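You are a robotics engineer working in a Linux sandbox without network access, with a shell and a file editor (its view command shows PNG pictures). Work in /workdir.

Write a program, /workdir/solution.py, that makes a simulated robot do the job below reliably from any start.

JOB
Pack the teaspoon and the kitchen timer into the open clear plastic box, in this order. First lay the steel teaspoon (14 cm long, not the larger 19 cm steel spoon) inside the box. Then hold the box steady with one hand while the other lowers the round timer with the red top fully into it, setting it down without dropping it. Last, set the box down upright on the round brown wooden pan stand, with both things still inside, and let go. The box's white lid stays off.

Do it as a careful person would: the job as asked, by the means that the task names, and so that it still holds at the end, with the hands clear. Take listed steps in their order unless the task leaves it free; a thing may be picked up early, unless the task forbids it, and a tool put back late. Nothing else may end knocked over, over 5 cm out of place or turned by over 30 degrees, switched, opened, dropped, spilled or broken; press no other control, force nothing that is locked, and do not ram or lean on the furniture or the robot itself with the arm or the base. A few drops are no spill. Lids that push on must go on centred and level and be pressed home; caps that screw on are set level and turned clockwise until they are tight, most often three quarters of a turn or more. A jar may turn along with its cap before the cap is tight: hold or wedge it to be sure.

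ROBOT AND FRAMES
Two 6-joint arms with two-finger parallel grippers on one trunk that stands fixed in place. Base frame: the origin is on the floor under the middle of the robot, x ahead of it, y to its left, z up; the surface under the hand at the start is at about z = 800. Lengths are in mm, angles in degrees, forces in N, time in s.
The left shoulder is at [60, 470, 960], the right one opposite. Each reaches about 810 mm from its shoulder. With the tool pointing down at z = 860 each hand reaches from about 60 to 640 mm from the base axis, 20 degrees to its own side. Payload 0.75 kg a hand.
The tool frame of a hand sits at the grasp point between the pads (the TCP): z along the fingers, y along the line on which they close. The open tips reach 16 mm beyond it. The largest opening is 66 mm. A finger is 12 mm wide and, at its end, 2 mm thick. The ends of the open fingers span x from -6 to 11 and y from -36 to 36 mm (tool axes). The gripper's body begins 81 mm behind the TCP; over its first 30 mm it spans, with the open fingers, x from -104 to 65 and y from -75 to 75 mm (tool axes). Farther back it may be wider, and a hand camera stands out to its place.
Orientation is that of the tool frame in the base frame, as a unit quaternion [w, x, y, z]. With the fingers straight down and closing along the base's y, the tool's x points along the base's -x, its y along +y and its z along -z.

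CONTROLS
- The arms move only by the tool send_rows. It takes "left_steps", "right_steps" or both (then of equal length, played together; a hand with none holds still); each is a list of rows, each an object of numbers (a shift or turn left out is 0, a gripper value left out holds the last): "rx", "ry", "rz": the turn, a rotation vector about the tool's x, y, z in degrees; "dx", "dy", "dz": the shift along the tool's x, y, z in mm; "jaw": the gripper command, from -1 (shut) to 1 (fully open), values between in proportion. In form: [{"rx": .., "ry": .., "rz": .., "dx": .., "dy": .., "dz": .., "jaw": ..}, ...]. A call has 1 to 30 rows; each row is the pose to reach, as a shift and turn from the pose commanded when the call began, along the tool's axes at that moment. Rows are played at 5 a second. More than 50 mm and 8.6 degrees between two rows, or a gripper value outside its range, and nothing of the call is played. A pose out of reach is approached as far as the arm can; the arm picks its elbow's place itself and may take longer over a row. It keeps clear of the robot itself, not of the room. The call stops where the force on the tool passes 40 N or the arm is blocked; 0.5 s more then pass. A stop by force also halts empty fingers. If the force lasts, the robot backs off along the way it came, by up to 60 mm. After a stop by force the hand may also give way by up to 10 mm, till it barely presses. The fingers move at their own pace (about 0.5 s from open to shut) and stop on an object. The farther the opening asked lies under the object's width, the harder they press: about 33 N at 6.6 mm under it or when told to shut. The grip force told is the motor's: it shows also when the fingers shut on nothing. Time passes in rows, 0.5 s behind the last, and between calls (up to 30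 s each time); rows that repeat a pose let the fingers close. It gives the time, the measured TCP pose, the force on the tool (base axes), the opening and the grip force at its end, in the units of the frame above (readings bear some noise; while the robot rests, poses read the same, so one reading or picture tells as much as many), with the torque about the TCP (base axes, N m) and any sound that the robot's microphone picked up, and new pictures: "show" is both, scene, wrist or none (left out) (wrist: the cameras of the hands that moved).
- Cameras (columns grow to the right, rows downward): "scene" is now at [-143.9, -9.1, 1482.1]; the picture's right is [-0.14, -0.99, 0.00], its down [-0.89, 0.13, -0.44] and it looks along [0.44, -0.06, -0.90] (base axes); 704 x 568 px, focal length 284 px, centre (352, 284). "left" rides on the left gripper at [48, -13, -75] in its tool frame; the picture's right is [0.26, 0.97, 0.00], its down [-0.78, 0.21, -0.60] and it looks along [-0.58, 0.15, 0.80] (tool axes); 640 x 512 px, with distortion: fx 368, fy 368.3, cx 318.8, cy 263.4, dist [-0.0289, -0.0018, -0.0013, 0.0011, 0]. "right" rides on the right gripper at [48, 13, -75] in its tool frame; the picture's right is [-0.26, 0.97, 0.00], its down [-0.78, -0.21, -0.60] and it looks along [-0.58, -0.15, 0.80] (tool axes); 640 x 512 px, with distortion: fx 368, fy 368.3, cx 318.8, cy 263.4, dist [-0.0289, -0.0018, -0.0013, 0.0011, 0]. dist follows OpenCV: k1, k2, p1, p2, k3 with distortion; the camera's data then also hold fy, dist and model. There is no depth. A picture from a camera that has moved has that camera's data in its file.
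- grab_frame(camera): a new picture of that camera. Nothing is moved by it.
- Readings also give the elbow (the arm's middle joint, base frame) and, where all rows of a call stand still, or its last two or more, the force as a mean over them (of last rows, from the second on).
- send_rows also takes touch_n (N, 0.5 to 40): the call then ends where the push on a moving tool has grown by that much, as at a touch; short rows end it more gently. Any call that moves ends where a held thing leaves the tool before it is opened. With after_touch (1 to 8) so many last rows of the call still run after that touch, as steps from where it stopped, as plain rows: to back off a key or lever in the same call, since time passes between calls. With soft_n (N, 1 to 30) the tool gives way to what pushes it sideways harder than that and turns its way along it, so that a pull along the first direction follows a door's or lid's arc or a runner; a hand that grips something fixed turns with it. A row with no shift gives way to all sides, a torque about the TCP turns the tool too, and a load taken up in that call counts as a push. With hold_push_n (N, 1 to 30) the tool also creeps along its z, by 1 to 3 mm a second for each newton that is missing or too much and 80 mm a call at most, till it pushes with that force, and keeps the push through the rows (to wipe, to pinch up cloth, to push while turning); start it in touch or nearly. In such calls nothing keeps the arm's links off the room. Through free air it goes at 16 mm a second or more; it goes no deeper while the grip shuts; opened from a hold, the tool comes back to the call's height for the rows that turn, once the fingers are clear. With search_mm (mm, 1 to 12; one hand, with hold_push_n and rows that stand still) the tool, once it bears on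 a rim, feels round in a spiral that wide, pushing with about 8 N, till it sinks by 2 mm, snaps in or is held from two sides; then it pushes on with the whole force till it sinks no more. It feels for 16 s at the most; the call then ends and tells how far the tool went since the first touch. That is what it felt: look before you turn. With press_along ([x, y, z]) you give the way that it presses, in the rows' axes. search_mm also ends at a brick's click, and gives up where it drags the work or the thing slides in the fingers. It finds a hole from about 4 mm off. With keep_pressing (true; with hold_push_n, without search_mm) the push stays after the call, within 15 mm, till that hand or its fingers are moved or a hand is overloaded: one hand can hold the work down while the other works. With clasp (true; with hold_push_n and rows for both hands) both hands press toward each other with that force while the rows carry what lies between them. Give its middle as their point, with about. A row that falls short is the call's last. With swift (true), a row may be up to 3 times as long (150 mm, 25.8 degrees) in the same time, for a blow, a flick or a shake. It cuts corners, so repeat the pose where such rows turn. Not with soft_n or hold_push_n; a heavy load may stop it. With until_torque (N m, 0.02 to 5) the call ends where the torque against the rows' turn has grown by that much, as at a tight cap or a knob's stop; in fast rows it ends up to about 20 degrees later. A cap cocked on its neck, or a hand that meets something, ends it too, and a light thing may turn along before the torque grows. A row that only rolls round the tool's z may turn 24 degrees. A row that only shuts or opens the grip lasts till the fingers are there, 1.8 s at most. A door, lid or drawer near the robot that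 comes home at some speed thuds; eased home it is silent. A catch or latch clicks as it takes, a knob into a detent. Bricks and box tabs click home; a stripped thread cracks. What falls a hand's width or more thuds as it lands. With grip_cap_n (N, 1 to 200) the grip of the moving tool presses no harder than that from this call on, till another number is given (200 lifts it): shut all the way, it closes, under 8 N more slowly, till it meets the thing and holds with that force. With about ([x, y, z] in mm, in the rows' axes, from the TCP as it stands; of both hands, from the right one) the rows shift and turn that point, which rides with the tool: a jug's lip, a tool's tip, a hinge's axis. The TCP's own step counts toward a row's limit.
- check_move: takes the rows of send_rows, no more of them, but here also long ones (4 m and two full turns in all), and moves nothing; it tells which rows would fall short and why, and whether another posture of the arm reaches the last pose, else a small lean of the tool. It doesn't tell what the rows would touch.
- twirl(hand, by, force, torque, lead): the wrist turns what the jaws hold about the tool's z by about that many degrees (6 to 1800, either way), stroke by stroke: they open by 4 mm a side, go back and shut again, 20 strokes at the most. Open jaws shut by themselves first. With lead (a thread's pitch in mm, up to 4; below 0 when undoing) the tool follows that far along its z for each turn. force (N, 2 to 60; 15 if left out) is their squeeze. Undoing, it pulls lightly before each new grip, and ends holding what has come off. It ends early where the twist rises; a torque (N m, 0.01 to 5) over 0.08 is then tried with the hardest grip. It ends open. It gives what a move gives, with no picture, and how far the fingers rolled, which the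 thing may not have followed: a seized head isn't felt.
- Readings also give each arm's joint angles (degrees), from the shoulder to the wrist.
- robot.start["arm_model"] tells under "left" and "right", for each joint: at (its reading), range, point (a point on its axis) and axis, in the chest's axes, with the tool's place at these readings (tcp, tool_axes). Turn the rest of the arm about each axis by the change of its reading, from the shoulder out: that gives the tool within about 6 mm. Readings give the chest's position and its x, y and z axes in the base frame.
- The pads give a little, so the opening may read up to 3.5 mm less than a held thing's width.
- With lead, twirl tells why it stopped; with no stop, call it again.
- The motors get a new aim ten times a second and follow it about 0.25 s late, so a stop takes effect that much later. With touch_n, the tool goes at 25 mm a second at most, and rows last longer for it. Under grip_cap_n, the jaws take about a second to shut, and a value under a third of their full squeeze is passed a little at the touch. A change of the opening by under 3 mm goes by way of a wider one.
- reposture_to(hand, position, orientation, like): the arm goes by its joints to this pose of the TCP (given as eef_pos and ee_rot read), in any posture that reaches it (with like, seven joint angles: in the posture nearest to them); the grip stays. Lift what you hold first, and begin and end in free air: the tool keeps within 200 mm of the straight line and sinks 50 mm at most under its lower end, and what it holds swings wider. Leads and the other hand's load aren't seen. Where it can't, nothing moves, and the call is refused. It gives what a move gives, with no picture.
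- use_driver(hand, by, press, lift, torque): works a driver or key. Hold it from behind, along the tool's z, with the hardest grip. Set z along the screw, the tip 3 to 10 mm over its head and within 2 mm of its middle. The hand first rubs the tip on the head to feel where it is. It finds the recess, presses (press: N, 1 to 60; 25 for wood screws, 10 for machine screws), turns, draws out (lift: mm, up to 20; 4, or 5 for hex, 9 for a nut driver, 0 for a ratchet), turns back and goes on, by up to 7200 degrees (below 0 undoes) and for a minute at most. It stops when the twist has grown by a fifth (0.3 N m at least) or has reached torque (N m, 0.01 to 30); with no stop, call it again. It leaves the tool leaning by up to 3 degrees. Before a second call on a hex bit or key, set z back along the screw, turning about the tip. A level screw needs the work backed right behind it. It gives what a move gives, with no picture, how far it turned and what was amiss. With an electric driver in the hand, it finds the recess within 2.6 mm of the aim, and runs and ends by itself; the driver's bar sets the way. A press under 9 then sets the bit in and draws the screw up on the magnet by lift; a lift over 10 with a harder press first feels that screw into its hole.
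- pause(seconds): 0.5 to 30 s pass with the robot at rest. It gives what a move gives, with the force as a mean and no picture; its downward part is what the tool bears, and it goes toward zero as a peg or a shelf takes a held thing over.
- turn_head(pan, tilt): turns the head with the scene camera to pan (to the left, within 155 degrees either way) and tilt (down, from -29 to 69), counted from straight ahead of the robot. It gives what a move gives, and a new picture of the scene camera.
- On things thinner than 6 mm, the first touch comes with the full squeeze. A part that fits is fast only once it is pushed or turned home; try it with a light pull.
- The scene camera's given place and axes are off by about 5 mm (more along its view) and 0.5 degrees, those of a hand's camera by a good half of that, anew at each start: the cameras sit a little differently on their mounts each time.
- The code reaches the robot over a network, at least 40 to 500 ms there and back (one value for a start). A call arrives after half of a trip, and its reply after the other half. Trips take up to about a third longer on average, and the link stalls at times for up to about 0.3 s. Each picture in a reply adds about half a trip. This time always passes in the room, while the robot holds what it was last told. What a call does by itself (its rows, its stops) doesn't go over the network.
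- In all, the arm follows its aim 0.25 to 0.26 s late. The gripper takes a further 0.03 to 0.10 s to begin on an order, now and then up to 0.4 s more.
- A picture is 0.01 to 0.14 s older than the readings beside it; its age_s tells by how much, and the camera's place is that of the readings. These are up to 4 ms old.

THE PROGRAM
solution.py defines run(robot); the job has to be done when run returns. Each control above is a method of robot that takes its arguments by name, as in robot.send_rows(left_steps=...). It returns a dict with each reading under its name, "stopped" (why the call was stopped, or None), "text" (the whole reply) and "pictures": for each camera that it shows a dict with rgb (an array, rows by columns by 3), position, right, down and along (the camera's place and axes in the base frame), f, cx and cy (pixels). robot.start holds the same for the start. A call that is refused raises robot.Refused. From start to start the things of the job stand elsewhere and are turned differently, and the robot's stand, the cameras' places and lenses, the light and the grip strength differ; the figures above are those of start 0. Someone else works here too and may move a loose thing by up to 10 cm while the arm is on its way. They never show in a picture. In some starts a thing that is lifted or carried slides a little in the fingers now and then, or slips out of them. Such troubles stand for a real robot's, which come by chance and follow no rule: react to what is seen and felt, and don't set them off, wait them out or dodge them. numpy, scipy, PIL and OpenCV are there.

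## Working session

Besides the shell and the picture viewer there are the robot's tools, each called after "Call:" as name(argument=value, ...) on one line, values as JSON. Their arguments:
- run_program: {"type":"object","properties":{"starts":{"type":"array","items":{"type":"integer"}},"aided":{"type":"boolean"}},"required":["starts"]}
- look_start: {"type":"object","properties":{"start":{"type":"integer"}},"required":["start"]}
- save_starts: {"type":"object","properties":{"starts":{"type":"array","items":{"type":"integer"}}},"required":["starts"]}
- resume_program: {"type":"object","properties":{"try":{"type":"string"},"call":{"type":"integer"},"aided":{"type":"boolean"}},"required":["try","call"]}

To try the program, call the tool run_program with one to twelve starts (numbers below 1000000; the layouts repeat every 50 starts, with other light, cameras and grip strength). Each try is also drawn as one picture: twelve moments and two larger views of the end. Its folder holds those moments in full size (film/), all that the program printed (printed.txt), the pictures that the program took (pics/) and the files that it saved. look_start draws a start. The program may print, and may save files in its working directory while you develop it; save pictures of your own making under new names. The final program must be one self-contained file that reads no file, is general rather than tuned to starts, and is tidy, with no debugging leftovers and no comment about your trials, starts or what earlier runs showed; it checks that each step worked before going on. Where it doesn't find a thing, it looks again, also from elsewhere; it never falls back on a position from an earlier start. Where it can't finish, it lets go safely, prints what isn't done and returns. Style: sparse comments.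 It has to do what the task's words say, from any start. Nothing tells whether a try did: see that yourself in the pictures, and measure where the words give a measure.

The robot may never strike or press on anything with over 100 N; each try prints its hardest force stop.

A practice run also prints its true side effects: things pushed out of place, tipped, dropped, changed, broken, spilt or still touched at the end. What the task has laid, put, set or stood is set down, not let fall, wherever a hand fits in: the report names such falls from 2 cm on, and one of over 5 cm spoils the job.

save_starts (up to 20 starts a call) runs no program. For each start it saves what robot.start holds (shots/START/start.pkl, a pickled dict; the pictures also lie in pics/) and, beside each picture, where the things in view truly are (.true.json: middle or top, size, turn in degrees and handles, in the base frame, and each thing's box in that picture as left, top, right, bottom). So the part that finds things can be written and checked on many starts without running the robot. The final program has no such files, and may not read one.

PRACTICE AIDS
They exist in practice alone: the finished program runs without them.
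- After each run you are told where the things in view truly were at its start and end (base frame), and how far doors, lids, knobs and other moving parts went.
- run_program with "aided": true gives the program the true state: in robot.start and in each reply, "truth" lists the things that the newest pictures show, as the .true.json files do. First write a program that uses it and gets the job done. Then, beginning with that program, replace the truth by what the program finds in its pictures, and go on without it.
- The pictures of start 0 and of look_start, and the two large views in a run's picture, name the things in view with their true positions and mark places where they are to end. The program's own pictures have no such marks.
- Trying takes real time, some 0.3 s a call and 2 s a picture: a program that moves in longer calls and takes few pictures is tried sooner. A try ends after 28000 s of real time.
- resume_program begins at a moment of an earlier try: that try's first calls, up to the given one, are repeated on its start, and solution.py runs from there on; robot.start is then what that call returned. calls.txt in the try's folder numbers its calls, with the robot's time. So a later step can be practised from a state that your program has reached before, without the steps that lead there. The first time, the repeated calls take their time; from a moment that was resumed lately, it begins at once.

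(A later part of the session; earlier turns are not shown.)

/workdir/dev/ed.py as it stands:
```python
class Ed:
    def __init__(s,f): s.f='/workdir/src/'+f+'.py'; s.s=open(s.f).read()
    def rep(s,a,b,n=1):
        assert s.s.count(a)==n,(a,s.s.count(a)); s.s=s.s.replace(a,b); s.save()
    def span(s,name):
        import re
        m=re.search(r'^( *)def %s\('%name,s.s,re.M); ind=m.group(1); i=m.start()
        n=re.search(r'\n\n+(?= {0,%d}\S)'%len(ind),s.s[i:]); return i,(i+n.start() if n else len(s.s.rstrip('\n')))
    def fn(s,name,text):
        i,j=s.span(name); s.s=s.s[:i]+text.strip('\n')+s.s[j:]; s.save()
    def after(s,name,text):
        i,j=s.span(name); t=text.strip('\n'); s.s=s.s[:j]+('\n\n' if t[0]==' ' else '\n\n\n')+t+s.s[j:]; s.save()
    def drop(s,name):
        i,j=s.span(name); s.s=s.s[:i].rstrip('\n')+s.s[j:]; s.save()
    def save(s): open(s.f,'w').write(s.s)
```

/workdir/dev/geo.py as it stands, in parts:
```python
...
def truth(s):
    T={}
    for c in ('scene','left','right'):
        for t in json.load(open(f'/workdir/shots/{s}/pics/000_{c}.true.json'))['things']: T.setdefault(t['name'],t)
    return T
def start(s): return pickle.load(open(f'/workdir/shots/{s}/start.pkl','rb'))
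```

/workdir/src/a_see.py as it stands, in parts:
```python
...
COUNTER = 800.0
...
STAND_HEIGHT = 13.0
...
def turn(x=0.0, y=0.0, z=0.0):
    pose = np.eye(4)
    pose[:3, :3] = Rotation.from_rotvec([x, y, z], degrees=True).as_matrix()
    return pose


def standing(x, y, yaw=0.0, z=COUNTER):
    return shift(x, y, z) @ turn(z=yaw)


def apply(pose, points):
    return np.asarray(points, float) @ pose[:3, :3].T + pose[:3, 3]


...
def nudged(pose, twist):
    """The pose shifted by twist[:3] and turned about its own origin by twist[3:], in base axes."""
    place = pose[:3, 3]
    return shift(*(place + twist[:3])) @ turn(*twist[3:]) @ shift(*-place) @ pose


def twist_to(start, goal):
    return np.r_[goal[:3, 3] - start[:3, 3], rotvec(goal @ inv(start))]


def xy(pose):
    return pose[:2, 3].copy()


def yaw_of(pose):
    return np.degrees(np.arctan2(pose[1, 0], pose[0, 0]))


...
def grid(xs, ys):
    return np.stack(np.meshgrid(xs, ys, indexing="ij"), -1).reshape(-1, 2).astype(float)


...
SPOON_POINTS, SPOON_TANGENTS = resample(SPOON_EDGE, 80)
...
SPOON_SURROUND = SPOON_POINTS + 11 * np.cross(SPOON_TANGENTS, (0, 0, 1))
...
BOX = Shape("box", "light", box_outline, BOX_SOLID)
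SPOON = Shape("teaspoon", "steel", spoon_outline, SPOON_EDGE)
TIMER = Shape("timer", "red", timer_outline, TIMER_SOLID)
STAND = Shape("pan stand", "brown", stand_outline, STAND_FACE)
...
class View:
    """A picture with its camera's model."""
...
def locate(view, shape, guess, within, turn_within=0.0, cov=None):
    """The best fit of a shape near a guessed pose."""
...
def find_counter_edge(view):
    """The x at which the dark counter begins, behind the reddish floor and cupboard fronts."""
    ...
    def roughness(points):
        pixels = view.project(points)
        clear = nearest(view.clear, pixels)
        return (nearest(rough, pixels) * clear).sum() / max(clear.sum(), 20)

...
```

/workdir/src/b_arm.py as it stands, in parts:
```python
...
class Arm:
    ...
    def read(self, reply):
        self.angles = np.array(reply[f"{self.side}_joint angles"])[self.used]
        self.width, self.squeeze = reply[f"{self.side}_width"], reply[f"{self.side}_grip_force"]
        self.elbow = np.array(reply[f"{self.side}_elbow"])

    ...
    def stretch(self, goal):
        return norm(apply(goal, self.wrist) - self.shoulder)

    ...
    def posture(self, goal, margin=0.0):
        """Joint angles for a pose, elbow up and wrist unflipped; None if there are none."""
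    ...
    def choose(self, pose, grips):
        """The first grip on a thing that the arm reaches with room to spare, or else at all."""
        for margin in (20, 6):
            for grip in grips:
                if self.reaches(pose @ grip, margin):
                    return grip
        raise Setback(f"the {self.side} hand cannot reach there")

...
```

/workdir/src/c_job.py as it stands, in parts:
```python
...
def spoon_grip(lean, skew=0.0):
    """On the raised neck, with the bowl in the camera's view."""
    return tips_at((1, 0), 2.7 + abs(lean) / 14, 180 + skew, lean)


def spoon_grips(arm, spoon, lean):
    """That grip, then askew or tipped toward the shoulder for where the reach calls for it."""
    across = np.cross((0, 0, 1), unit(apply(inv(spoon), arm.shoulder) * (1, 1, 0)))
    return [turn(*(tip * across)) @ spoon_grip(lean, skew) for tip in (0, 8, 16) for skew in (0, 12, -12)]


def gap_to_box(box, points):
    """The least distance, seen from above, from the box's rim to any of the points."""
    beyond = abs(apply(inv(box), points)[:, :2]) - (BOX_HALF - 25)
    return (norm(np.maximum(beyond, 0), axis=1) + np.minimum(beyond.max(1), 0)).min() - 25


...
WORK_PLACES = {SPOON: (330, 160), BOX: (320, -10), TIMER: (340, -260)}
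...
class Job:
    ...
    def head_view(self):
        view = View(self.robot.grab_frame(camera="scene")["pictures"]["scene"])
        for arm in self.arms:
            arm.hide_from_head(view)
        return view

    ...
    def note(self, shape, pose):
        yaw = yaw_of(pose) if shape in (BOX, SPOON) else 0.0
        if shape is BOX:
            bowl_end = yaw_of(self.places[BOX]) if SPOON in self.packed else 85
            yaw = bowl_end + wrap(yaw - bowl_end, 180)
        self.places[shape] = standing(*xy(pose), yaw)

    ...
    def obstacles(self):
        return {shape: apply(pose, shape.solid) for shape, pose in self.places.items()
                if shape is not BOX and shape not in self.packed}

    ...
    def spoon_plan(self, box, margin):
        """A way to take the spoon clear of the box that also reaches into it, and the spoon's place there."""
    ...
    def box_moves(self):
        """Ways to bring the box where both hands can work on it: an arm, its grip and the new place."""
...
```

```bash
cd /workdir; cat src/a_see.py
```

```text
"""Pack the teaspoon and the kitchen timer into the clear box and set the box on the pan stand.

Lengths are in mm, angles in degrees; poses are 4 x 4 matrices in the base frame.
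"""
from collections import Counter, namedtuple
from contextlib import suppress

import cv2
import numpy as np
from numpy.linalg import inv, norm
from scipy.ndimage import map_coordinates
from scipy.spatial.distance import cdist
from scipy.spatial.transform import Rotation

COUNTER = 800.0
BOX_HALF = np.array([81.0, 45.0])
BOX_HEIGHT = 61.0
BOX_FLOOR = 4.0
TIMER_RADIUS = 31.0
TIMER_HEIGHT = 61.0
STAND_RADIUS = 72.0
STAND_HEIGHT = 13.0
TIPS = np.array([4.0, 0.0, 15.7])


# ---------------------------------------------------------------- geometry

def shift(x=0.0, y=0.0, z=0.0):
    pose = np.eye(4)
    pose[:3, 3] = x, y, z
    return pose


def turn(x=0.0, y=0.0, z=0.0):
    pose = np.eye(4)
    pose[:3, :3] = Rotation.from_rotvec([x, y, z], degrees=True).as_matrix()
    return pose


def standing(x, y, yaw=0.0, z=COUNTER):
    return shift(x, y, z) @ turn(z=yaw)


def apply(pose, points):
    return np.asarray(points, float) @ pose[:3, :3].T + pose[:3, 3]


def rotvec(pose):
    return Rotation.from_matrix(pose[:3, :3]).as_rotvec(degrees=True)


def nudged(pose, twist):
    """The pose shifted by twist[:3] and turned about its own origin by twist[3:], in base axes."""
    place = pose[:3, 3]
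    return shift(*(place + twist[:3])) @ turn(*twist[3:]) @ shift(*-place) @ pose


def twist_to(start, goal):
    return np.r_[goal[:3, 3] - start[:3, 3], rotvec(goal @ inv(start))]


def xy(pose):
    return pose[:2, 3].copy()


def yaw_of(pose):
    return np.degrees(np.arctan2(pose[1, 0], pose[0, 0]))


def tilt_of(pose):
    return np.degrees(np.arccos(np.clip(pose[2, 2], -1, 1)))


def wrap(angle, period=360.0):
    return (angle + period / 2) % period - period / 2


def unit(vectors):
    return vectors / np.maximum(norm(vectors, axis=-1, keepdims=True), 1e-9)


def grid(xs, ys):
    return np.stack(np.meshgrid(xs, ys, indexing="ij"), -1).reshape(-1, 2).astype(float)


def at_height(places, z):
    return np.concatenate([places, np.full(places.shape[:-1] + (1,), float(z))], -1)


def ring(half_x, half_y, radius, z):
    """A rounded rectangle, anticlockwise from above."""
    arcs = []
    for quarter, signs in enumerate(((1, 1), (-1, 1), (-1, -1), (1, -1))):
        angles = np.radians(90 * quarter + np.linspace(0, 90, 16))
        corner = np.multiply(signs, (half_x - radius, half_y - radius))
        arcs.append(corner + radius * np.c_[np.cos(angles), np.sin(angles)])
    return at_height(np.vstack(arcs), z)


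def circle(radius, z):
    return ring(radius, radius, radius, z)


def block(xs, ys, zs):
    return np.array([(x, y, z) for x in xs for y in ys for z in zs], float)


def resample(loop, count):
    """Evenly spaced points on a closed polyline, and the tangents there."""
    steps = np.roll(loop, -1, 0) - loop
    lengths = norm(steps, axis=1)
    ends = np.cumsum(lengths)
    along = (np.arange(count) + 0.5) * ends[-1] / count
    k = np.searchsorted(ends, along)
    return loop[k] + steps[k] * (1 - (ends[k] - along) / lengths[k])[:, None], unit(steps[k])


def silhouette(points, eye):
    """The points that bound a convex solid as seen from eye, anticlockwise."""
    back = unit(eye - points.mean(0))
    across = unit(np.cross(back, np.eye(3)[np.argmin(abs(back))]))
    rays = (points - eye) @ np.c_[across, np.cross(back, across), -back]
    flat = (1000 * rays[:, :2] / rays[:, 2:]).astype(np.float32)
    return points[cv2.convexHull(flat, returnPoints=False)[:, 0]]


# ---------------------------------------------------------------- the things' shapes
# An outline runs with the side that is stronger in the shape's picture layer on its left.

class Shape:
    def __init__(self, name, layer, outline, solid):
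        self.name, self.layer, self.outline, self.solid = name, layer, outline, solid


LAYERS = {"light": (0.3, 0.4, 0.3), "steel": (-0.3, 1.3, 0), "red": (1, -0.5, -0.5), "brown": (2.5, 0.5, -2.2)}

BOX_SOLID = np.vstack([ring(*BOX_HALF, 25.5, BOX_HEIGHT), ring(*BOX_HALF, 25.5, BOX_HEIGHT - 1), ring(71, 35, 20, 0)])
BOX_MOUTH = ring(76, 40, 20.5, BOX_HEIGHT)
TIMER_TOP = np.vstack([circle(r, z) for r, z in ((31, 49.7), (31, 51), (28, 57.3), (20, TIMER_HEIGHT))])
TIMER_SOLID = np.vstack([TIMER_TOP, circle(TIMER_RADIUS, 0)])
STAND_FACE = circle(STAND_RADIUS - 1, STAND_HEIGHT)
SPOON_SIDE = np.array([
    (-70, 2.5, 4), (-68, 4, 3.5), (-65, 4.7, 3), (-50, 4.6, 1.7), (-35, 4.2, 1.5), (-20, 3.6, 3.5),
    (-5, 2.8, 6.5), (10, 2.1, 10), (20, 2.3, 12.5), (24, 3.1, 13), (28.5, 8.4, 13), (34.5, 12.2, 12.5),
    (42, 14.4, 11.5), (50, 14.3, 11.2), (58, 12.2, 11.5), (64, 9.2, 12), (68, 6, 12.5), (70, 3, 12.8)])
SPOON_EDGE = np.vstack([SPOON_SIDE * (1, -1, 1), SPOON_SIDE[::-1]])
SPOON_POINTS, SPOON_TANGENTS = resample(SPOON_EDGE, 80)
SPOON_SPINE = SPOON_POINTS * (0.97, 0.4, 1)
SPOON_SURROUND = SPOON_POINTS + 11 * np.cross(SPOON_TANGENTS, (0, 0, 1))
FINGER_EDGES = np.array([
    [(14.9, 14.8, -14), (9, 1.8, 15.7)], [(8, 0, 15.7), (0, 0, 15.7)], [(-1, 0, 15.7), (-18.7, 4.8, -34)]])
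FINGER_PARTS = (
    np.array([(9, 0, 16), (9, 2, 16), (-1, 0, 16), (-24, 6, -48), (-24, 26, -48), (20, 26, -40), (18, 5, -30)]),
    np.array([(x, y, z) for y in (4, 28) for x, z in ((24, -42), (29, -52), (10, -35), (0, -60))]))
HAND_PARTS = (block((-19, 19), (-75, 75), (-105, -81)), block((-20, 65), (-30, 30), (-96, -65)),
              block((-104, 32), (-30, 30), (-140, -98)), block((-32, 32), (-32, 32), (-240, -140)))


def box_outline(eye, count):
    outer = resample(silhouette(BOX_SOLID, eye), count)
    points, tangents = resample(BOX_MOUTH[::-1], count // 2)
    facing = np.einsum("ij,ij->i", np.cross(tangents, (0, 0, 1)), eye - points) > -15
    return np.vstack([outer[0], points[facing]]), np.vstack([outer[1], tangents[facing]])


def spoon_outline(eye, count):
    return resample(SPOON_EDGE if eye[2] > 0 else SPOON_EDGE[::-1], count)


def timer_outline(eye, count):
    return resample(silhouette(TIMER_TOP, eye), count)


def stand_outline(eye, count):
    return resample(STAND_FACE, count)


BOX = Shape("box", "light", box_outline, BOX_SOLID)
SPOON = Shape("teaspoon", "steel", spoon_outline, SPOON_EDGE)
TIMER = Shape("timer", "red", timer_outline, TIMER_SOLID)
STAND = Shape("pan stand", "brown", stand_outline, STAND_FACE)


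# ---------------------------------------------------------------- seeing

class View:
    """A picture with its camera's model."""

    def __init__(self, picture, zoom=1.0):
        self.rgb = cv2.resize(np.float32(picture["rgb"]), None, fx=zoom, fy=zoom, interpolation=cv2.INTER_AREA)
        self.focal = zoom * np.array([picture["f"], picture.get("fy", picture["f"])])
        self.centre = zoom * (np.array([picture["cx"], picture["cy"]]) + 0.5) - 0.5
        self.dist = np.asarray(picture.get("dist", np.zeros(5)), float)
        self.pose = shift(*picture["position"])
        axes = np.c_[picture["right"], picture["down"], picture["along"]]
        self.pose[:3, :3] = Rotation.from_matrix(axes).as_matrix()
        self.clear = np.zeros(self.rgb.shape[:2], np.uint8)
        self.clear[4:-4, 4:-4] = 1
        self.layers = {}

    def project(self, points, pose=None):
        local = apply(inv(self.pose if pose is None else pose), points)
        x, y = np.moveaxis(local[..., :2] / np.maximum(local[..., 2:], 1.0), -1, 0)
        k1, k2, p1, p2, k3 = self.dist
        r2 = np.minimum(x * x + y * y, 2.0)
        gain = 1 + r2 * (k1 + r2 * (k2 + r2 * k3)) + 2 * (p1 * y + p2 * x).clip(-0.05, 0.05)
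        return np.stack([x * gain + p2 * r2, y * gain + p1 * r2], -1) * self.focal + self.centre

    def ground(self, pixel, z):
        ray = self.pose[:3, :3] @ np.r_[(pixel - self.centre) / self.focal, 1]
        return (self.pose[:3, 3] + ray * (z - self.pose[2, 3]) / ray[2])[:2]

    def scale(self, pose):
        """Pixels to the millimetre at a thing."""
        return self.focal[0] / max(apply(inv(self.pose) @ pose, (0, 0, 25))[2], 60.0)

    def hide(self, solid, margin=7):
        hull = cv2.convexHull(self.project(solid).clip(-2e4, 2e4).round().astype(np.int32))
        cv2.fillConvexPoly(self.clear, hull, 0)
        cv2.polylines(self.clear, [hull], True, 0, 2 * margin)

    def layer(self, kind, blur):
        key = kind, round(blur, 1)
        if key not in self.layers:
            self.layers[key] = np.maximum(cv2.GaussianBlur(self.rgb @ np.float32(LAYERS[kind]), (0, 0), key[1]), 0)
        return self.layers[key]

    def trace(self, points, tangents, pose=None):
        """Pixels of outline points, and the normals there toward the weaker side."""
        pixels = self.project(points, pose)
        along = unit(self.project(points + 0.05 * tangents, pose) - pixels)
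        return pixels, np.stack([-along[..., 1], along[..., 0]], -1)


def nearest(image, pixels):
    index = (pixels + 0.5).astype(np.int32)
    return image[index[..., 1].clip(0, image.shape[0] - 1), index[..., 0].clip(0, image.shape[1] - 1)]


def sample(image, pixels):
    return map_coordinates(image, [pixels[..., 1], pixels[..., 0]], order=1, mode="nearest")


def contrast(inside, outside):
    return (inside - outside) / ((inside + outside) / 2 + 20)


def outline_at(shape, pose, camera, count):
    points, tangents = shape.outline(apply(inv(pose), camera[:3, 3]), count)
    return apply(pose, points), tangents @ pose[:3, :3].T


def find_edges(image, pixels, normals, reach, least=0.05):
    """For each pixel, how far along its normal the image steps down, and whether it does at all."""
    offsets = np.arange(-reach - 0.25, reach + 0.3, 0.25)
    line = pixels[:, None] + normals[:, None] * offsets[:, None]
    inside, outside = sample(image, line - normals[:, None]), sample(image, line + normals[:, None])
    step, strength = inside - outside, contrast(inside, outside)[:, 1:-1]
    peak = (step[:, 1:-1] >= step[:, :-2]) & (step[:, 1:-1] >= step[:, 2:]) & (strength > least)
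    merit = peak * np.sqrt(abs(strength)) * np.exp(-0.5 * (offsets[1:-1] / reach) ** 2)
    return offsets[1:-1][merit.argmax(1)], peak.any(1)


def search(view, shape, poses, shifts, step):
    """For each pose, its best shift by how well the outline then lies on the picture's edges; best first."""
    ranked = []
    for pose in poses:
        gap = max(1.2, round(0.7 * step * view.scale(poses[0])))
        image = view.layer(shape.layer, max(0.7, gap / 2.5))
        points, tangents = outline_at(shape, pose, view.pose, 72)
        normals = view.trace(points, tangents)[1] * gap
        pixels = view.project(points + shifts[:, None])
        inward = 0.2 if shape is SPOON else 1.0
        merit = contrast(nearest(image, pixels - inward * normals), nearest(image, pixels + (2 - inward) * normals))
        seen = nearest(view.clear, pixels + normals) & nearest(view.clear, pixels - normals)
        scores = (np.tanh(merit / 0.25) * seen).sum(1) / (seen.sum(1) + 0.2 * len(points))
        ranked.append((scores.max(), shift(*shifts[scores.argmax()]) @ pose))
    return sorted(ranked, key=lambda entry: -entry[0])


def firmness(tangents, weights):
    """How well a part of an outline fixes the thing's place in the weakest direction; 1 for all of it."""
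    level = tangents[:, :2]
    return np.linalg.eigvalsh(level.T @ (level * weights[:, None]))[0] / np.linalg.eigvalsh(level.T @ level)[0]


Fit = namedtuple("Fit", "pose match seen firm twists cov")
LEVEL = (30, 30, 0.3, 0.1, 0.1, 20)  # spreads along and about a thing's own axes
ROLLED = (30, 30, 0.3, 6, 0.1, 20)
PROPPED = (30, 30, 8, 8, 6, 20)
LIES = {  # the ways a thing may lie: pose, spread and how much better it has to fit than the usual way
    BOX: [(shift(), LEVEL, 0),
          *((shift(z=8) @ turn(*tilt), PROPPED, 0.3) for tilt in ((0, 6), (0, -6), (10, 0), (-10, 0)))],
    TIMER: [(shift(), LEVEL, 0), (shift(z=12), PROPPED, 0.15)],
    SPOON: [(shift(), ROLLED, 0), (turn(x=18), ROLLED, 0.08), (turn(x=-18), ROLLED, 0.08),
            (shift(z=11.5) @ turn(y=-5.5) @ turn(x=180), PROPPED, 0.2), (shift(z=8), PROPPED, 0.2)]}


def doubt(pose, spread, frame=None):
    """The covariance of the twists of a thing and of a sure camera. The spread is in the axes of frame."""
    frame = pose if frame is None else frame
    axes, lever = frame[:3, :3].T, pose[:3, 3] - frame[:3, 3]
    twists = np.block([[axes, np.zeros((3, 9))], [np.radians(np.cross(axes, lever)), axes, np.zeros((3, 6))]])
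    return twists.T @ np.diag(np.square(spread)) @ twists + 1e-6 * np.eye(12)


def fit(view, shape, guess, cov, reach, count=220):
    """Lay a shape's outline on the picture's edges. The thing and the camera give way as far as cov lets them."""
    prior, state = inv(cov), np.zeros(12)
    scale = view.scale(guess)
    tolerance = max(1.0, 0.7 * scale)
    image = view.layer(shape.layer, np.clip(0.6 * scale, 0.6, 1.4) + 0.6 * (shape is STAND))
    for share in (1, 1, 0.7, 0.7, 0.5, 0.5, 0.3, 0.3, 0, 0, 0):
        window = max(share * reach * scale, 1.8 * tolerance)
        pose, camera = nudged(guess, state[:6]), nudged(view.pose, state[6:])
        points, tangents = outline_at(shape, pose, camera, count)
        pixels, normals = view.trace(points, tangents, camera)
        error, found = find_edges(image, pixels, normals, window)
        seen = (nearest(view.clear, pixels) & nearest(view.clear, pixels + normals * (error * found)[:, None])) > 0
        slope = np.stack([((view.project(points + 0.1 * axis, camera) - pixels) * normals).sum(1) * 10
                          for axis in np.eye(3)], 1)
        jacobian = np.c_[slope, np.radians(np.cross(points - pose[:3, 3], slope)),
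                         -slope, -np.radians(np.cross(points - camera[:3, 3], slope))]
        weight = (seen & found) / (1 + (2.5 * error / window) ** 2) / (0.5 * window) ** 2
        information = jacobian.T @ (jacobian * weight[:, None]) + prior
        state += np.linalg.solve(information, jacobian.T @ (weight * error) - prior @ state)
    matched = (seen & found & (abs(error) <= tolerance))[:count]
    seen, tangents = seen[:count], tangents[:count]
    return Fit(nudged(guess, state[:6]), matched.sum() / max(seen.sum(), 20), firmness(tangents, seen),
               firmness(tangents, matched), state, inv(information))


def locate(view, shape, guess, within, turn_within=0.0, cov=None):
    """The best fit of a shape near a guessed pose."""
    cov = doubt(guess, LEVEL) if cov is None else cov
    step = 3.0 if shape is SPOON else 4.0
    span = step * np.arange(-(within // step), within // step + 1)
    turns = 4.0 * np.arange(-(turn_within // 4), turn_within // 4 + 1)
    poses = [nudged(guess, np.r_[0, 0, 0, 0, 0, angle]) for angle in turns]
    ranked = search(view, shape, poses, at_height(grid(span, span), 0), step)
    fits = [fit(view, shape, pose, cov, 1.5 * step) for _, pose in ranked[:3]]
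    return max(fits, key=lambda result: result.match + 0.5 * result.firm)


# ---------------------------------------------------------------- finding things in the head camera's picture

WORK_AREA = (170, 660), (-520, 520)


def scan(view, shape, likely, yaws, step, bonus=lambda pose: 0.0):
    """Fits of a shape at the most promising of the places that likely() admits, best first."""
    places = grid(*(np.arange(low, high, step) for low, high in WORK_AREA))
    places = places[likely(places) & (nearest(view.clear, view.project(at_height(places, COUNTER))) > 0)]
    tiles = (places / 100).round() * 100
    ranked = []
    for tile in np.unique(tiles, axis=0):
        shifts = at_height(places[(tiles == tile).all(1)] - tile, 0)
        ranked += search(view, shape, [standing(*tile, yaw) for yaw in yaws], shifts, step)[:4]
    ranked.sort(key=lambda entry: -entry[0] - bonus(entry[1]))
    fits = [(score, fit(view, shape, pose, doubt(pose, LEVEL), 1.5 * step)) for score, pose in ranked[:10]]
    fits.sort(key=lambda entry: -entry[0] - entry[1].match - bonus(entry[1].pose))
    return [result for _, result in fits if result.seen > 0.6]


def level_at(view, kind, points, blur=1.0):
    return sample(view.layer(kind, blur), view.project(points))


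def counter_level(view, kind="light"):
    points = at_height(grid(range(280, 480, 10), range(-400, 400, 10)), COUNTER)
    return np.median(level_at(view, kind, points[nearest(view.clear, view.project(points)) > 0]))


def disc(radius):
    return cv2.getStructuringElement(cv2.MORPH_ELLIPSE, (2 * radius + 1, 2 * radius + 1))


def find_box(view):
    dark = counter_level(view)
    body = cv2.erode(view.layer("light", 1.0), disc(2))

    def likely(places):
        return nearest(body, view.project(at_height(places, COUNTER + 35))) > 1.2 * dark + 5

    for result in scan(view, BOX, likely, range(0, 180, 10), 6.0):
        wall = np.median(level_at(view, "light", apply(result.pose, ring(62, 27, 15, 45))))
        if result.match > 0.55 and 1.2 * dark < wall < 3.2 * dark + 45:
            yield result.pose


def find_spoon(view):
    steel = view.layer("steel", 0.8)
    ground = cv2.medianBlur(steel.clip(0, 255).astype(np.uint8), 21).astype(np.float32)
    glint = np.tanh(contrast(steel, ground) / 0.35)
    ridge = cv2.dilate(glint, disc(1))
    busy = np.maximum(abs(glint), (2 * contrast(steel, counter_level(view)) - 0.7).clip(0, 1))

    def likely(places):
        return nearest(ridge, view.project(at_height(places, COUNTER + 8))) > 0.35

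    def stands_out(pose):
        """High where steel fills the outline and the counter round it, also past its ends, is bare."""
        inside = sample(glint, view.project(apply(pose, SPOON_SPINE))).mean()
        return 2 * (inside - 2 * sample(busy, view.project(apply(pose, SPOON_SURROUND))).mean())

    for result in scan(view, SPOON, likely, range(0, 360, 6), 3.5, stands_out):
        if result.match > 0.55 and stands_out(result.pose) > 0.2:
            yield result.pose


def red_patches(view):
    """Middle pixel and area of each bright red patch, largest first."""
    red = view.layer("red", 0.8)
    mask = ((red > 45) & (red > 0.85 * view.layer("light", 0.8))).astype(np.uint8)
    _, _, stats, middles = cv2.connectedComponentsWithStats(mask)
    return sorted(zip(middles[1:], stats[1:, cv2.CC_STAT_AREA]), key=lambda patch: -patch[1])


def in_work_area(place):
    return all(low < value < high for value, (low, high) in zip(place, WORK_AREA))


def find_timer(view):
    for middle, area in red_patches(view)[:8]:
        guess = standing(*view.ground(middle, COUNTER + 55))
        if in_work_area(xy(guess)) and 900 < area / view.scale(guess) ** 2 < 5000:
            result = locate(view, TIMER, guess, 12)
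            if result.match > 0.6:
                yield result.pose


def find_stand(view):
    brown = view.layer("brown", 4.0)
    dark, typical = counter_level(view), counter_level(view, "brown")

    def likely(places):
        return nearest(brown, view.project(at_height(places, COUNTER + STAND_HEIGHT))) > typical + 6

    for result in scan(view, STAND, likely, [0], 6.0):
        face = level_at(view, "light", apply(result.pose, np.vstack([circle(r, STAND_HEIGHT) for r in (20, 40, 58)])))
        low, middle, high = np.percentile(face, (25, 50, 75))
        if result.match > 0.55 and middle < 2.2 * dark + 15 and high - low < 0.35 * middle:
            yield result.pose


def stand_is_at(view, pose):
    result = locate(view, STAND, pose, 8)
    return result.match > 0.65 and norm(xy(result.pose) - xy(pose)) < 8


def find_counter_edge(view):
    """The x at which the dark counter begins, behind the reddish floor and cupboard fronts."""
    xs = np.arange(170, 340, 2.0)
    points = at_height(grid(xs, np.arange(-250, 250, 5)), COUNTER)
    warmth = level_at(view, "red", points) / (level_at(view, "light", points) + 20)
    warmth = np.median(warmth.reshape(len(xs), -1), axis=1)
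    return xs[np.flatnonzero(warmth >= (warmth.max() + warmth[-15:].mean()) / 2)[-1]] + 15


def spoon_in(view, box):
    """The spoon's pose in the box's frame, from its reflections against the even plastic; None if it is not there."""
    light, blur = view.layer("light", 0.8), max(1.2 * view.scale(box), 0.8)
    mean = cv2.GaussianBlur(light, (0, 0), blur)
    rough = np.tanh(np.sqrt(abs(cv2.GaussianBlur(light * light, (0, 0), blur) - mean * mean)) / (mean + 20) / 0.12)

    def roughness(points):
        pixels = view.project(points)
        clear = nearest(view.clear, pixels)
        return (nearest(rough, pixels) * clear).sum() / max(clear.sum(), 20)

    def merit(rest):
        return roughness(apply(box @ rest, SPOON_POINTS * (0.98, 0.8, 1))) - roughness(apply(box @ rest, SPOON_SURROUND))

    best = max((standing(0, aside, end + askew, BOX_FLOOR) for aside in range(-18, 19, 3)
                for end in (0, 180) for askew in range(-18, 19, 3)), key=merit)
    return best if merit(best) > 0.25 else None
```

```bash
cd /workdir; cat dev/tplan.py | head -70; cat dev/sp.py | head -50; cat dev/build.sh; cat dev/rec.py | head -70
```

```text
import sys,time; sys.path.insert(0,'/workdir/dev')
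for f in ('a_see','b_arm','c_job'): exec(open('/workdir/src/%s.py'%f).read())
import geo
class Rb: pass
for n in range(40):
    r=Rb(); r.start=geo.start(n); t=geo.truth(n); t=t if isinstance(t,dict) else {x['name']:x for x in t}
    j=Job(r); j.edge=find_counter_edge(View(r.start['pictures']['scene'])); t0=time.time()
    for sh,nm in ((BOX,'food box'),(SPOON,'teaspoon'),(TIMER,'kitchen timer'),(STAND,'wooden pan stand')): j.note(sh,standing(*t[nm]['centre'][:2],t[nm]['yaw']))
    o=[]
    def stage():
        m=next(j.box_moves(),None)
        if m is None: o.append('NOROOM'); return
        o.append('stage %s (%d,%d,%d)'%(m[0].side[0],*xy(m[2]),yaw_of(m[2]))); j.places[BOX]=m[2]
    if not j.spoon_plan(j.places[BOX],20): stage()
    p=j.spoon_plan(j.places[BOX],20); o.append('spoon %s %d'%(p[0].side[0],p[1]) if p else 'NOSPOON'); j.packed.add(SPOON)
    if not j.ready_for_timer(j.places[BOX],22): stage()
    print(n,int(j.edge),*o,'%.1fs'%(time.time()-t0),end=' | ' if n%2==0 else '\n')
import pickle,sys,numpy as np
from scipy.spatial.transform import Rotation as R
for d in sys.argv[1:]:
    try: st,L=pickle.load(open(d+'/log.pkl','rb'))
    except Exception: continue
    for s in ('left','right'):
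        idx=[i for i,(n,k,r) in enumerate(L) if s+'_steps' in k]
        for a,i in enumerate(idx):
            r=L[i][2]
            if a and r[s+'_eef_pos'][2]<836 and r[s+'_grip_force']>15 and L[idx[a-1]][2][s+'_grip_force']<15 and r[s+'_width']<20:
                b=a-1
                while L[idx[b]][2][s+'_width']<24 and b>0 and L[idx[b]][2][s+'_eef_pos'][2]<r[s+'_eef_pos'][2]+4: b-=1
                if L[idx[b]][2][s+'_eef_pos'][2]>=r[s+'_eef_pos'][2]+4: b+=1
                r0=L[idx[b]][2]; r2=L[idx[a+1]][2]
                T=lambda r:{t['name']:t for t in r.get('truth') or []}.get('teaspoon')
                if not T(r): continue
                q=r[s+'_ee_rot']; M=R.from_quat(np.r_[q[1:],q[0]]).as_matrix()
                dh=M.T@(np.array(r[s+'_eef_pos'])-r0[s+'_eef_pos']); ds=M.T@(np.array(T(r)['centre'])-T(r0)['centre'])
                print(d[5:],s[0],'#%d n%d'%(i+1,a-b),'w0 %.0f hand dy %.1f spoon dy %.1f'%(r0[s+'_width'],dh[1],ds[1]),'yaw %.0f'%((T(r)['yaw']-T(r0)['yaw']+180)%360-180),'tilt %d>%d>%d'%(T(r0)['tilt'],T(r)['tilt'],T(r2)['tilt']),'w %.1f %.1f'%(r[s+'_width'],r2[s+'_width']),'g%d'%r[s+'_grip_force'])
cd /workdir; cat src/a_see.py src/b_arm.py src/c_job.py dev/rec.py > solution.py; python3 -c "exec(open('/workdir/src/a_see.py').read()+open('/workdir/src/b_arm.py').read()+open('/workdir/src/c_job.py').read())"


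import pickle as _pk, time as _tm, traceback as _tb
_LOG=[]; _FITS=[]; _TXT=open('log.txt','w'); _TRUTH={}
def dbg(*a):
    with np.printoptions(suppress=True,precision=1,linewidth=200): print(*a,file=_TXT,flush=True)
def _note(r):
    for t in r.get('truth') or []: _TRUTH[t['name']]=t
def tpose(n): t=_TRUTH[n]; return standing(*t['centre'][:2],t['yaw'])
class _Rec:
    def __init__(s,r): s._r=r; s.start=r.start; s.Refused=r.Refused; _note(r.start)
    def __getattr__(s,n):
        def f(**k):
            r=getattr(s._r,n)(**k); _LOG.append((n,k,r)); _note(r)
            ex=[l for l in r['text'].split('\n') if l!='taken' and not l.startswith(('left_','right_','chest','head pan','time','left joints allow','right joints allow'))]
            if ex or r.get('stopped'): dbg('  #%d'%len(_LOG),n,r.get('stopped'),ex)
            return r
        return f
_run=run
def run(robot):
    try: _run(_Rec(robot))
    except Exception: dbg(_tb.format_exc()); raise
    finally: _pk.dump((robot.start,_LOG),open('log.pkl','wb')); _pk.dump(_FITS,open('fits.pkl','wb')); _TXT.flush()
_locate=locate; _NV=[0]
def snap(view,name,marks=()):
    im=(255*(view.rgb[...,::-1]/255)**.8).astype(np.uint8).copy()
    cv2.drawContours(im,cv2.findContours(view.clear,cv2.RETR_LIST,cv2.CHAIN_APPROX_SIMPLE)[0],-1,(140,60,0),1)
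    for P,c in marks:
        for p in P: cv2.circle(im,tuple(p.clip(-99,9999).round().astype(int).tolist()),1,c,-1)
    _NV[0]+=1; cv2.imwrite('v%03d_%d_%s.jpg'%(_NV[0],len(_LOG),name.replace(' ','')),im)
def _show(view,shape,guess,r):
    cam=nudged(view.pose,r.twists[6:])
    snap(view,shape.name,[(view.project(outline_at(shape,guess,view.pose,50)[0]),(0,200,255)),(view.project(outline_at(shape,r.pose,cam,120)[0],cam),(0,255,0))])
    dbg('  v%03d #%d %s m%.2f s%.2f f%.2f'%(_NV[0],len(_LOG),shape.name,r.match,r.seen,r.firm),'d',twist_to(guess,r.pose),*(['cam',r.twists[6:]] if abs(r.twists[6:]).max()>.01 else []))
    _FITS.append((_NV[0],len(_LOG),shape.name,view.pose.copy(),np.packbits(view.clear),guess,tuple(r)))
    return r
def locate(view,shape,guess,*a,**k): return _show(view,shape,guess,_locate(view,shape,guess,*a,**k))
_fit=fit
def fit(view,shape,guess,*a,**k):
    import sys; r=_fit(view,shape,guess,*a,**k)
    return r if sys._getframe(1).f_code.co_name in ('<listcomp>','locate','scan') else _show(view,shape,guess,r)
def tru(tag=''):
    o='TRUTH #%d %s'%(len(_LOG),tag)
    for n in ('food box','teaspoon','kitchen timer'):
        t=_TRUTH.get(n)
        if t: o+=' | %s %s y%d t%d'%(n[-5:],[int(v) for v in t['centre']],t['yaw'],t['tilt'])
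    dbg(o,_TRUTH.get('dial',{}).get('now',''))

def _wrap(cls,name,after=None,before=None):
    f=getattr(cls,name)
    def g(s,*a,**k):
        if before: before(s,*a,**k)
        r=f(s,*a,**k)
        if after: after(s,*a,**k)
        return r
    setattr(cls,name,g)
_wrap(Arm,'move',lambda s,g,*a,**k: dbg('  #%d %s move to'%(len(_LOG),s.side[0]),apply(g,TIPS).round(),'err',s.tips-apply(g,TIPS),'P' if k.get('pressing') else ''))
_wrap(Arm,'trim',lambda s,g,*a,**k: dbg('  #%d trim err'%len(_LOG),(s.tips-apply(g,TIPS))[:2]))
_wrap(Arm,'set_opening',lambda s,*a: tru('%s jaw %s w %.1f'%(s.side[0],a[-1],s.width)),lambda s,*a: tru('   before'))
_wrap(Setback,'__init__',lambda s,*a: (dbg('SETBACK',*a),tru()))
for _n in [n for n in vars(Job) if n.startswith(('take_','lay_','shift_','lower_','deliver','survey','make_','put_','look_around','look_into','check_'))]:
    _wrap(Job,_n,None,lambda s,*a,_n=_n,**k: dbg('==',_n,'#%d'%len(_LOG),*[x.side for x in a if isinstance(x,Arm)]))
_wrap(Job,'survey',lambda s,*a,**k: (dbg('  places',*['%s %s %d'%(k.name,p[:3,3].round(),yaw_of(p)) for k,p in s.places.items()],'edge',s.edge),tru()))
```

```bash
cd /workdir; cat > dev/tskew.py <<'E'
import sys,time; sys.path.insert(0,'/workdir/dev')
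for f in ('a_see','b_arm','c_job'): exec(open('/workdir/src/%s.py'%f).read())
import geo
class Rb: pass
np.set_printoptions(suppress=True,precision=0)
for n in range(40):
    r=Rb(); r.start=geo.start(n); t=geo.truth(n); t=t if isinstance(t,dict) else {x['name']:x for x in t}
    j=Job(r); j.edge=find_counter_edge(View(r.start['pictures']['scene'])); t0=time.time()
    for sh,nm in ((BOX,'food box'),(SPOON,'teaspoon'),(TIMER,'kitchen timer'),(STAND,'wooden pan stand')): j.note(sh,standing(*t[nm]['centre'][:2],t[nm]['yaw']))
    if not j.spoon_plan(j.places[BOX],20):
        j.places[BOX]=next(j.box_moves())[2]
    arm,lean,rest=j.spoon_plan(j.places[BOX],20)
    sp=j.places[SPOON]; gs=spoon_grips(arm,sp,lean); g=arm.choose(sp,gs); k=[i for i,x in enumerate(gs) if x is g][0]
    if k or arm.stretch(sp@gs[0])>565: print(n,arm.side,lean,'k',k,'stretch',[int(arm.stretch(sp@x)) for x in gs],arm.posture(sp@gs[0]),xy(sp),int(yaw_of(sp)))
print(arm.limits)
E
python3 dev/tskew.py | cut -c1-220; grep -n -A14 "== take_spoon" runs/021_start33/log.txt | cut -c1-200 | head -60
```

```text
9 left 0 k 3 stretch [573, 573, 572, 542, 543, 542, 512, 512, 511] [ 50.  54.  49.  -0.  77. -42.] [426.  36.] 88
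11 left -14 k 1 stretch [565, 557, 571, 535, 527, 542, 505, 498, 511] [  46.   52.   53.   10.   84. -137.] [402.  66.] -1
17 right 0 k 3 stretch [577, 578, 577, 547, 548, 546, 517, 517, 516] [ 66.  56.  46.   0.  78. 123.] [289.  59.] 123
18 left 0 k 3 stretch [571, 571, 571, 540, 540, 540, 510, 510, 510] [42. 54. 50. -0. 76. -9.] [483.  95.] 129
19 right 14 k 5 stretch [585, 585, 588, 555, 555, 558, 527, 527, 530] [  59.   59.   41.   -2.   66. -170.] [396.  72.] 50
22 right 0 k 3 stretch [571, 571, 571, 541, 541, 540, 510, 511, 510] [67. 54. 50.  0. 76. 24.] [276.  53.] -137
27 right -14 k 3 stretch [583, 578, 590, 554, 549, 560, 525, 520, 532] [64. 58. 42. -9. 69. 39.] [356.  77.] -152
29 right 0 k 3 stretch [566, 565, 567, 535, 535, 536, 505, 504, 506] [  62.   52.   53.   -0.   75. -107.] [325.  28.] -10
33 left 0 k 2 stretch [415, 415, 415, 384, 384, 385, 354, 354, 354] [ 62.  25. 105.   0.  51. 170.] [256. 105.] -72
9:== take_spoon #10 left
10-  #12 l move to [268.  71. 900.] err [-1.5  0.9 -0.7] 
11-  v002 #13 teaspoon m0.84 s1.00 f0.81 d [ 9.  -4.6 -0.  -1.1  3.6 -1.2] cam [ 1.4 -0.8  2.3 -0.4 -0.6 -0. ]
12-  v003 #13 teaspoon m0.86 s1.00 f0.77 d [18.  -4.1  0.  -5.6 16.5 -1.6] cam [ 4.  -0.9  2.2 -0.2 -2.2 -0.6]
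13-  #14 l move to [258. 106. 875.] err [ 1.6  1.4 -2.7] 
14-  #15 l move to [258. 106. 823.] err [-0.6 -0.3  2.9] 
15-  v004 #16 teaspoon m0.97 s0.54 f0.53 d [ 3.7  0.4 -0.  -0.3  0.8 -0.6] cam [ 0.5  0.3 -0.3  0.1 -0.6 -0.7]
16-TRUTH #16    before | d box [368, 45, 830] y-101 t0 | spoon [256, 105, 807] y-72 t0 | timer [310, -98, 817] y176 t0 0.0
17-TRUTH #17 l jaw 16 w 16.0 | d box [368, 45, 830] y-101 t0 | spoon [256, 105, 807] y-72 t0 | timer [310, -98, 817] y176 t0 0.0
18-  #19 trim err [-0.6 -0.5]
19-  #20 l move to [262. 107. 803.] err [-0.7 -0.4 -0.1] P
20-  #20 trim err [-0.7 -0.4]
21-TRUTH #20    before | d box [368, 45, 830] y-101 t0 | spoon [256, 105, 807] y-72 t0 | timer [310, -98, 817] y176 t0 0.0
22-TRUTH #23 l jaw 0 w 1.6 | d box [368, 45, 830] y-101 t0 | spoon [256, 105, 812] y-77 t90 | timer [310, -98, 817] y176 t0 0.0
23-SETBACK the teaspoon is not properly in the fingers
--
34:== take_spoon #30 left
35-  #32 l move to [293. 102. 900.] err [-0.1  0.8  0.6] 
36-  v007 #33 teaspoon m0.59 s1.00 f0.70 d [  2.5   4.2   0.    9.6 -14.    3.4] cam [-1.8  0.8 -4.5  0.3  0.6 -0.3]
37-  v008 #33 teaspoon m0.59 s1.00 f0.68 d [ 5.6  5.6  0.   0.4 -0.7  3.9] cam [-0.5  1.8 -4.8  0.6  0.1  0.2]
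38-  v009 #33 teaspoon m0.57 s1.00 f0.70 d [ -2.    0.9   0.   17.7 -25.8   3.1] cam [-3.2 -0.9 -1.6 -0.2  1.2 -0.9]
39-  v010 #33 teaspoon m0.41 s1.00 f0.47 d [ 0.5 -0.1  1.4  3.   4.3  2.5] cam [ 0.1 -0.1  0.1 -0.1 -0.1  0.1]
40-  v011 #33 teaspoon m0.55 s1.00 f0.51 d [  3.8   3.   -1.8  14.3 -19.    0.9] cam [-1.4 -1.1  0.1 -0.3  0.4 -0.4]
41-  #34 l move to [254. 105. 875.] err [ 0.2  1.6 -2.1] 
42-  #35 l move to [254. 105. 823.] err [-1.  -1.2  2.1] 
43-  v012 #36 teaspoon m0.72 s0.53 f0.36 d [ 2.6  2.6 -0.   0.9 -1.3  0.9] cam [ 0.6  1.2 -0.4  0.5 -0.3  0.3]
44-TRUTH #36    before | d box [368, 45, 830] y-101 t0 | spoon [252, 102, 807] y-54 t18 | timer [310, -98, 817] y176 t0 0.0
45-TRUTH #37 l jaw 16 w 16.0 | d box [368, 45, 830] y-101 t0 | spoon [252, 102, 807] y-54 t18 | timer [310, -98, 817] y176 t0 0.0
46-  #40 trim err [0.6 0.6]
47-  #41 l move to [256. 108. 802.] err [ 0.1 -0.5 -0.7] P
48-  #41 trim err [ 0.1 -0.5]Traceback (most recent call last):
  File "/workdir/dev/tskew.py", line 11, in <module>
    j.places[BOX]=next(j.box_moves())[2]
                  ~~~~^^^^^^^^^^^^^^^
StopIteration
```

```bash
cd /workdir/dev; python3 - <<'E'
from ed import Ed
Ed('c_job').rep('''    return [turn(*(tip * across)) @ spoon_grip(lean, skew) for tip in (0, 8, 16) for skew in (0, 12, -12)]
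''','''    ways = sorted(grid((0, 8, 16), range(-12, 13, 4)), key=lambda way: way[0] + 1.5 * abs(way[1]))
    return [turn(*(tip * across)) @ spoon_grip(lean, skew) for tip, skew in ways]
''',1)
E
cd ..; grep -n -A5 "^def spoon_grips" src/c_job.py; python3 dev/tplan.py | cut -c1-200
```

```text
21:def spoon_grips(arm, spoon, lean):
22-    """That grip, then askew or tipped toward the shoulder for where the reach calls for it."""
23-    across = np.cross((0, 0, 1), unit(apply(inv(spoon), arm.shoulder) * (1, 1, 0)))
24-    ways = sorted(grid((0, 8, 16), range(-12, 13, 4)), key=lambda way: way[0] + 1.5 * abs(way[1]))
25-    return [turn(*(tip * across)) @ spoon_grip(lean, skew) for tip, skew in ways]
26-
0 221 spoon r 14 stage r (321,-15,85) 0.1s | 1 215 spoon l 0 stage r (330,0,85) 0.1s
2 235 stage r (335,-45,85) spoon l -14 0.1s | 3 263 spoon l -14 0.0s
4 217 spoon l 0 stage l (317,0,85) 0.1s | 5 225 stage r (325,-45,85) spoon l -14 0.1s
6 223 spoon l 0 stage r (338,30,85) 0.1s | 7 229 stage r (329,-15,85) spoon l 0 0.1s
8 263 stage r (333,-45,85) spoon l -14 0.1s | 9 229 spoon l 0 stage r (314,-15,85) 0.1s
10 269 stage l (339,-30,85) spoon l -14 0.1s | 11 221 stage r (306,-60,85) spoon l -14 0.1s
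12 215 spoon l -14 stage r (315,0,85) 0.1s | 13 231 spoon l 0 stage l (331,-15,85) 0.1s
14 231 spoon l 14 stage l (391,-15,85) 0.1s | 15 223 spoon l 0 0.0s
16 225 spoon l 14 stage l (325,0,85) 0.1s | 17 213 spoon r 0 stage r (328,-15,85) 0.1s
18 267 stage r (337,-15,85) spoon l 0 0.1s | 19 221 spoon r 14 stage r (321,-15,85) 0.1s
20 225 spoon l 0 stage l (340,15,85) 0.1s | 21 223 spoon l -14 0.0s
22 223 spoon r 0 stage r (323,-15,85) 0.1s | 23 261 spoon r 0 stage r (331,-15,85) 0.1s
24 225 spoon l 0 stage r (325,0,85) 0.1s | 25 235 spoon l -14 0.0s
26 215 spoon r -14 stage l (330,-15,85) 0.1s | 27 265 spoon r -14 stage r (335,-15,85) 0.1s
28 241 spoon l -14 stage r (326,-15,85) 0.1s | 29 219 spoon r 0 stage r (319,-30,85) 0.1s
30 221 spoon l 0 stage r (321,0,85) 0.1s | 31 259 spoon l -14 stage r (329,0,85) 0.1s
32 257 spoon r 0 stage r (327,-15,85) 0.1s | 33 217 spoon l 0 0.0s
34 259 stage r (329,-45,98) spoon l -14 0.2s | 35 275 NOROOM NOSPOON 0.3s
36 229 stage r (299,-60,85) spoon l -14 0.1s | 37 259 NOROOM NOSPOON stage r (329,-15,85) 0.3s
38 217 spoon r 0 stage r (317,-15,85) 0.1s | 39 227 spoon l -14 stage r (327,-15,85) 0.1s
```

```bash
cd /workdir; cat src/a_see.py src/b_arm.py src/c_job.py > /tmp/clean.py; awk 'length>120{print FILENAME":"FNR": "length}' src/*.py; python3 - <<'E'
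import ast,re,collections
s=open('/tmp/clean.py').read(); t=ast.parse(s)
names=set()
for n in ast.walk(t):
    if isinstance(n,(ast.FunctionDef,ast.ClassDef)): names.add(n.name)
    if isinstance(n,ast.Attribute) and isinstance(n.ctx,ast.Store): names.add(n.attr)
for n in t.body:
    if isinstance(n,ast.Assign):
        for x in ast.walk(n.targets[0]):
            if isinstance(x,ast.Name): names.add(x.id)
    if isinstance(n,(ast.Import,ast.ImportFrom)):
        for a in n.names: names.add(a.asname or a.name)
for k in sorted(names):
    c=len(re.findall(r'\b'+k+r'\b',s))
    if c<2: print('unused',k)
# unused args / locals
for f in ast.walk(t):
    if isinstance(f,ast.FunctionDef):
        loads={x.id for x in ast.walk(f) if isinstance(x,ast.Name) and isinstance(x.ctx,ast.Load)}
        stores={x.id for x in ast.walk(f) if isinstance(x,ast.Name) and isinstance(x.ctx,ast.Store)}|{a.arg for a in f.args.args}
        u=stores-loads-{'_','self'}
        if u: print(f.name,u)
E
python3 -m pyflakes /tmp/clean.py 2>&1 | head; python3 --version
```

```text
src/a_see.py:472: 121
src/c_job.py:341: 124
src/c_job.py:372: 140
src/c_job.py:460: 121
unused run
stand_outline {'eye'}
python3.13: No module named pyflakes
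Python 3.13.15
```

```bash
cd /workdir/dev; python3 - <<'E'
from ed import Ed
Ed('a_see').rep('''        return roughness(apply(box @ rest, SPOON_POINTS * (0.98, 0.8, 1))) - roughness(apply(box @ rest, SPOON_SURROUND))
''','''        spoon = box @ rest
        return roughness(apply(spoon, SPOON_POINTS * (0.98, 0.8, 1))) - roughness(apply(spoon, SPOON_SURROUND))
''',1)
Ed('c_job').rep('''            way = [gap_to_box(nudged(box, share * twist_to(box, goal)), obstacles[TIMER]) for share in np.linspace(0, 1, 9)]
''','''            way = [gap_to_box(nudged(box, twist), obstacles[TIMER]) for twist in np.linspace(0, twist_to(box, goal), 9)]
''',1)
Ed('c_job').rep('''        move = next(self.box_moves(), None)
        if move:
''','''        move = next(self.box_moves(), None)
        distance = {shape: norm(xy(pose) - WORK_PLACES[BOX]) for shape, pose in self.places.items()}
        if move:
''',1)
Ed('c_job').rep('''norm(xy(self.places[TIMER]) - WORK_PLACES[BOX]) > norm(xy(self.places[SPOON]) - WORK_PLACES[BOX]):''','''distance[SPOON] < distance[TIMER]:''',1)
Ed('c_job').rep('''        view = self.head_view()
        box = locate(view, BOX, standing(*xy(self.places[BOX]), yaw_of(self.places[BOX]), COUNTER + STAND_HEIGHT), 24, 8)
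''','''        view, left_at = self.head_view(), self.places[BOX]
        box = locate(view, BOX, standing(*xy(left_at), yaw_of(left_at), COUNTER + STAND_HEIGHT), 24, 8)
''',1)
E
cd ..; awk 'length>120{print FILENAME":"FNR": "length}' src/*.py; sh dev/build.sh; python3 dev/tplan.py | cut -c1-200 | head -3
```

```text
0 221 spoon r 14 stage r (321,-15,85) 0.1s | 1 215 spoon l 0 stage r (330,0,85) 0.1s
2 235 stage r (335,-45,85) spoon l -14 0.1s | 3 263 spoon l -14 0.0s
4 217 spoon l 0 stage l (317,0,85) 0.1s | 5 225 stage r (325,-45,85) spoon l -14 0.1s
```

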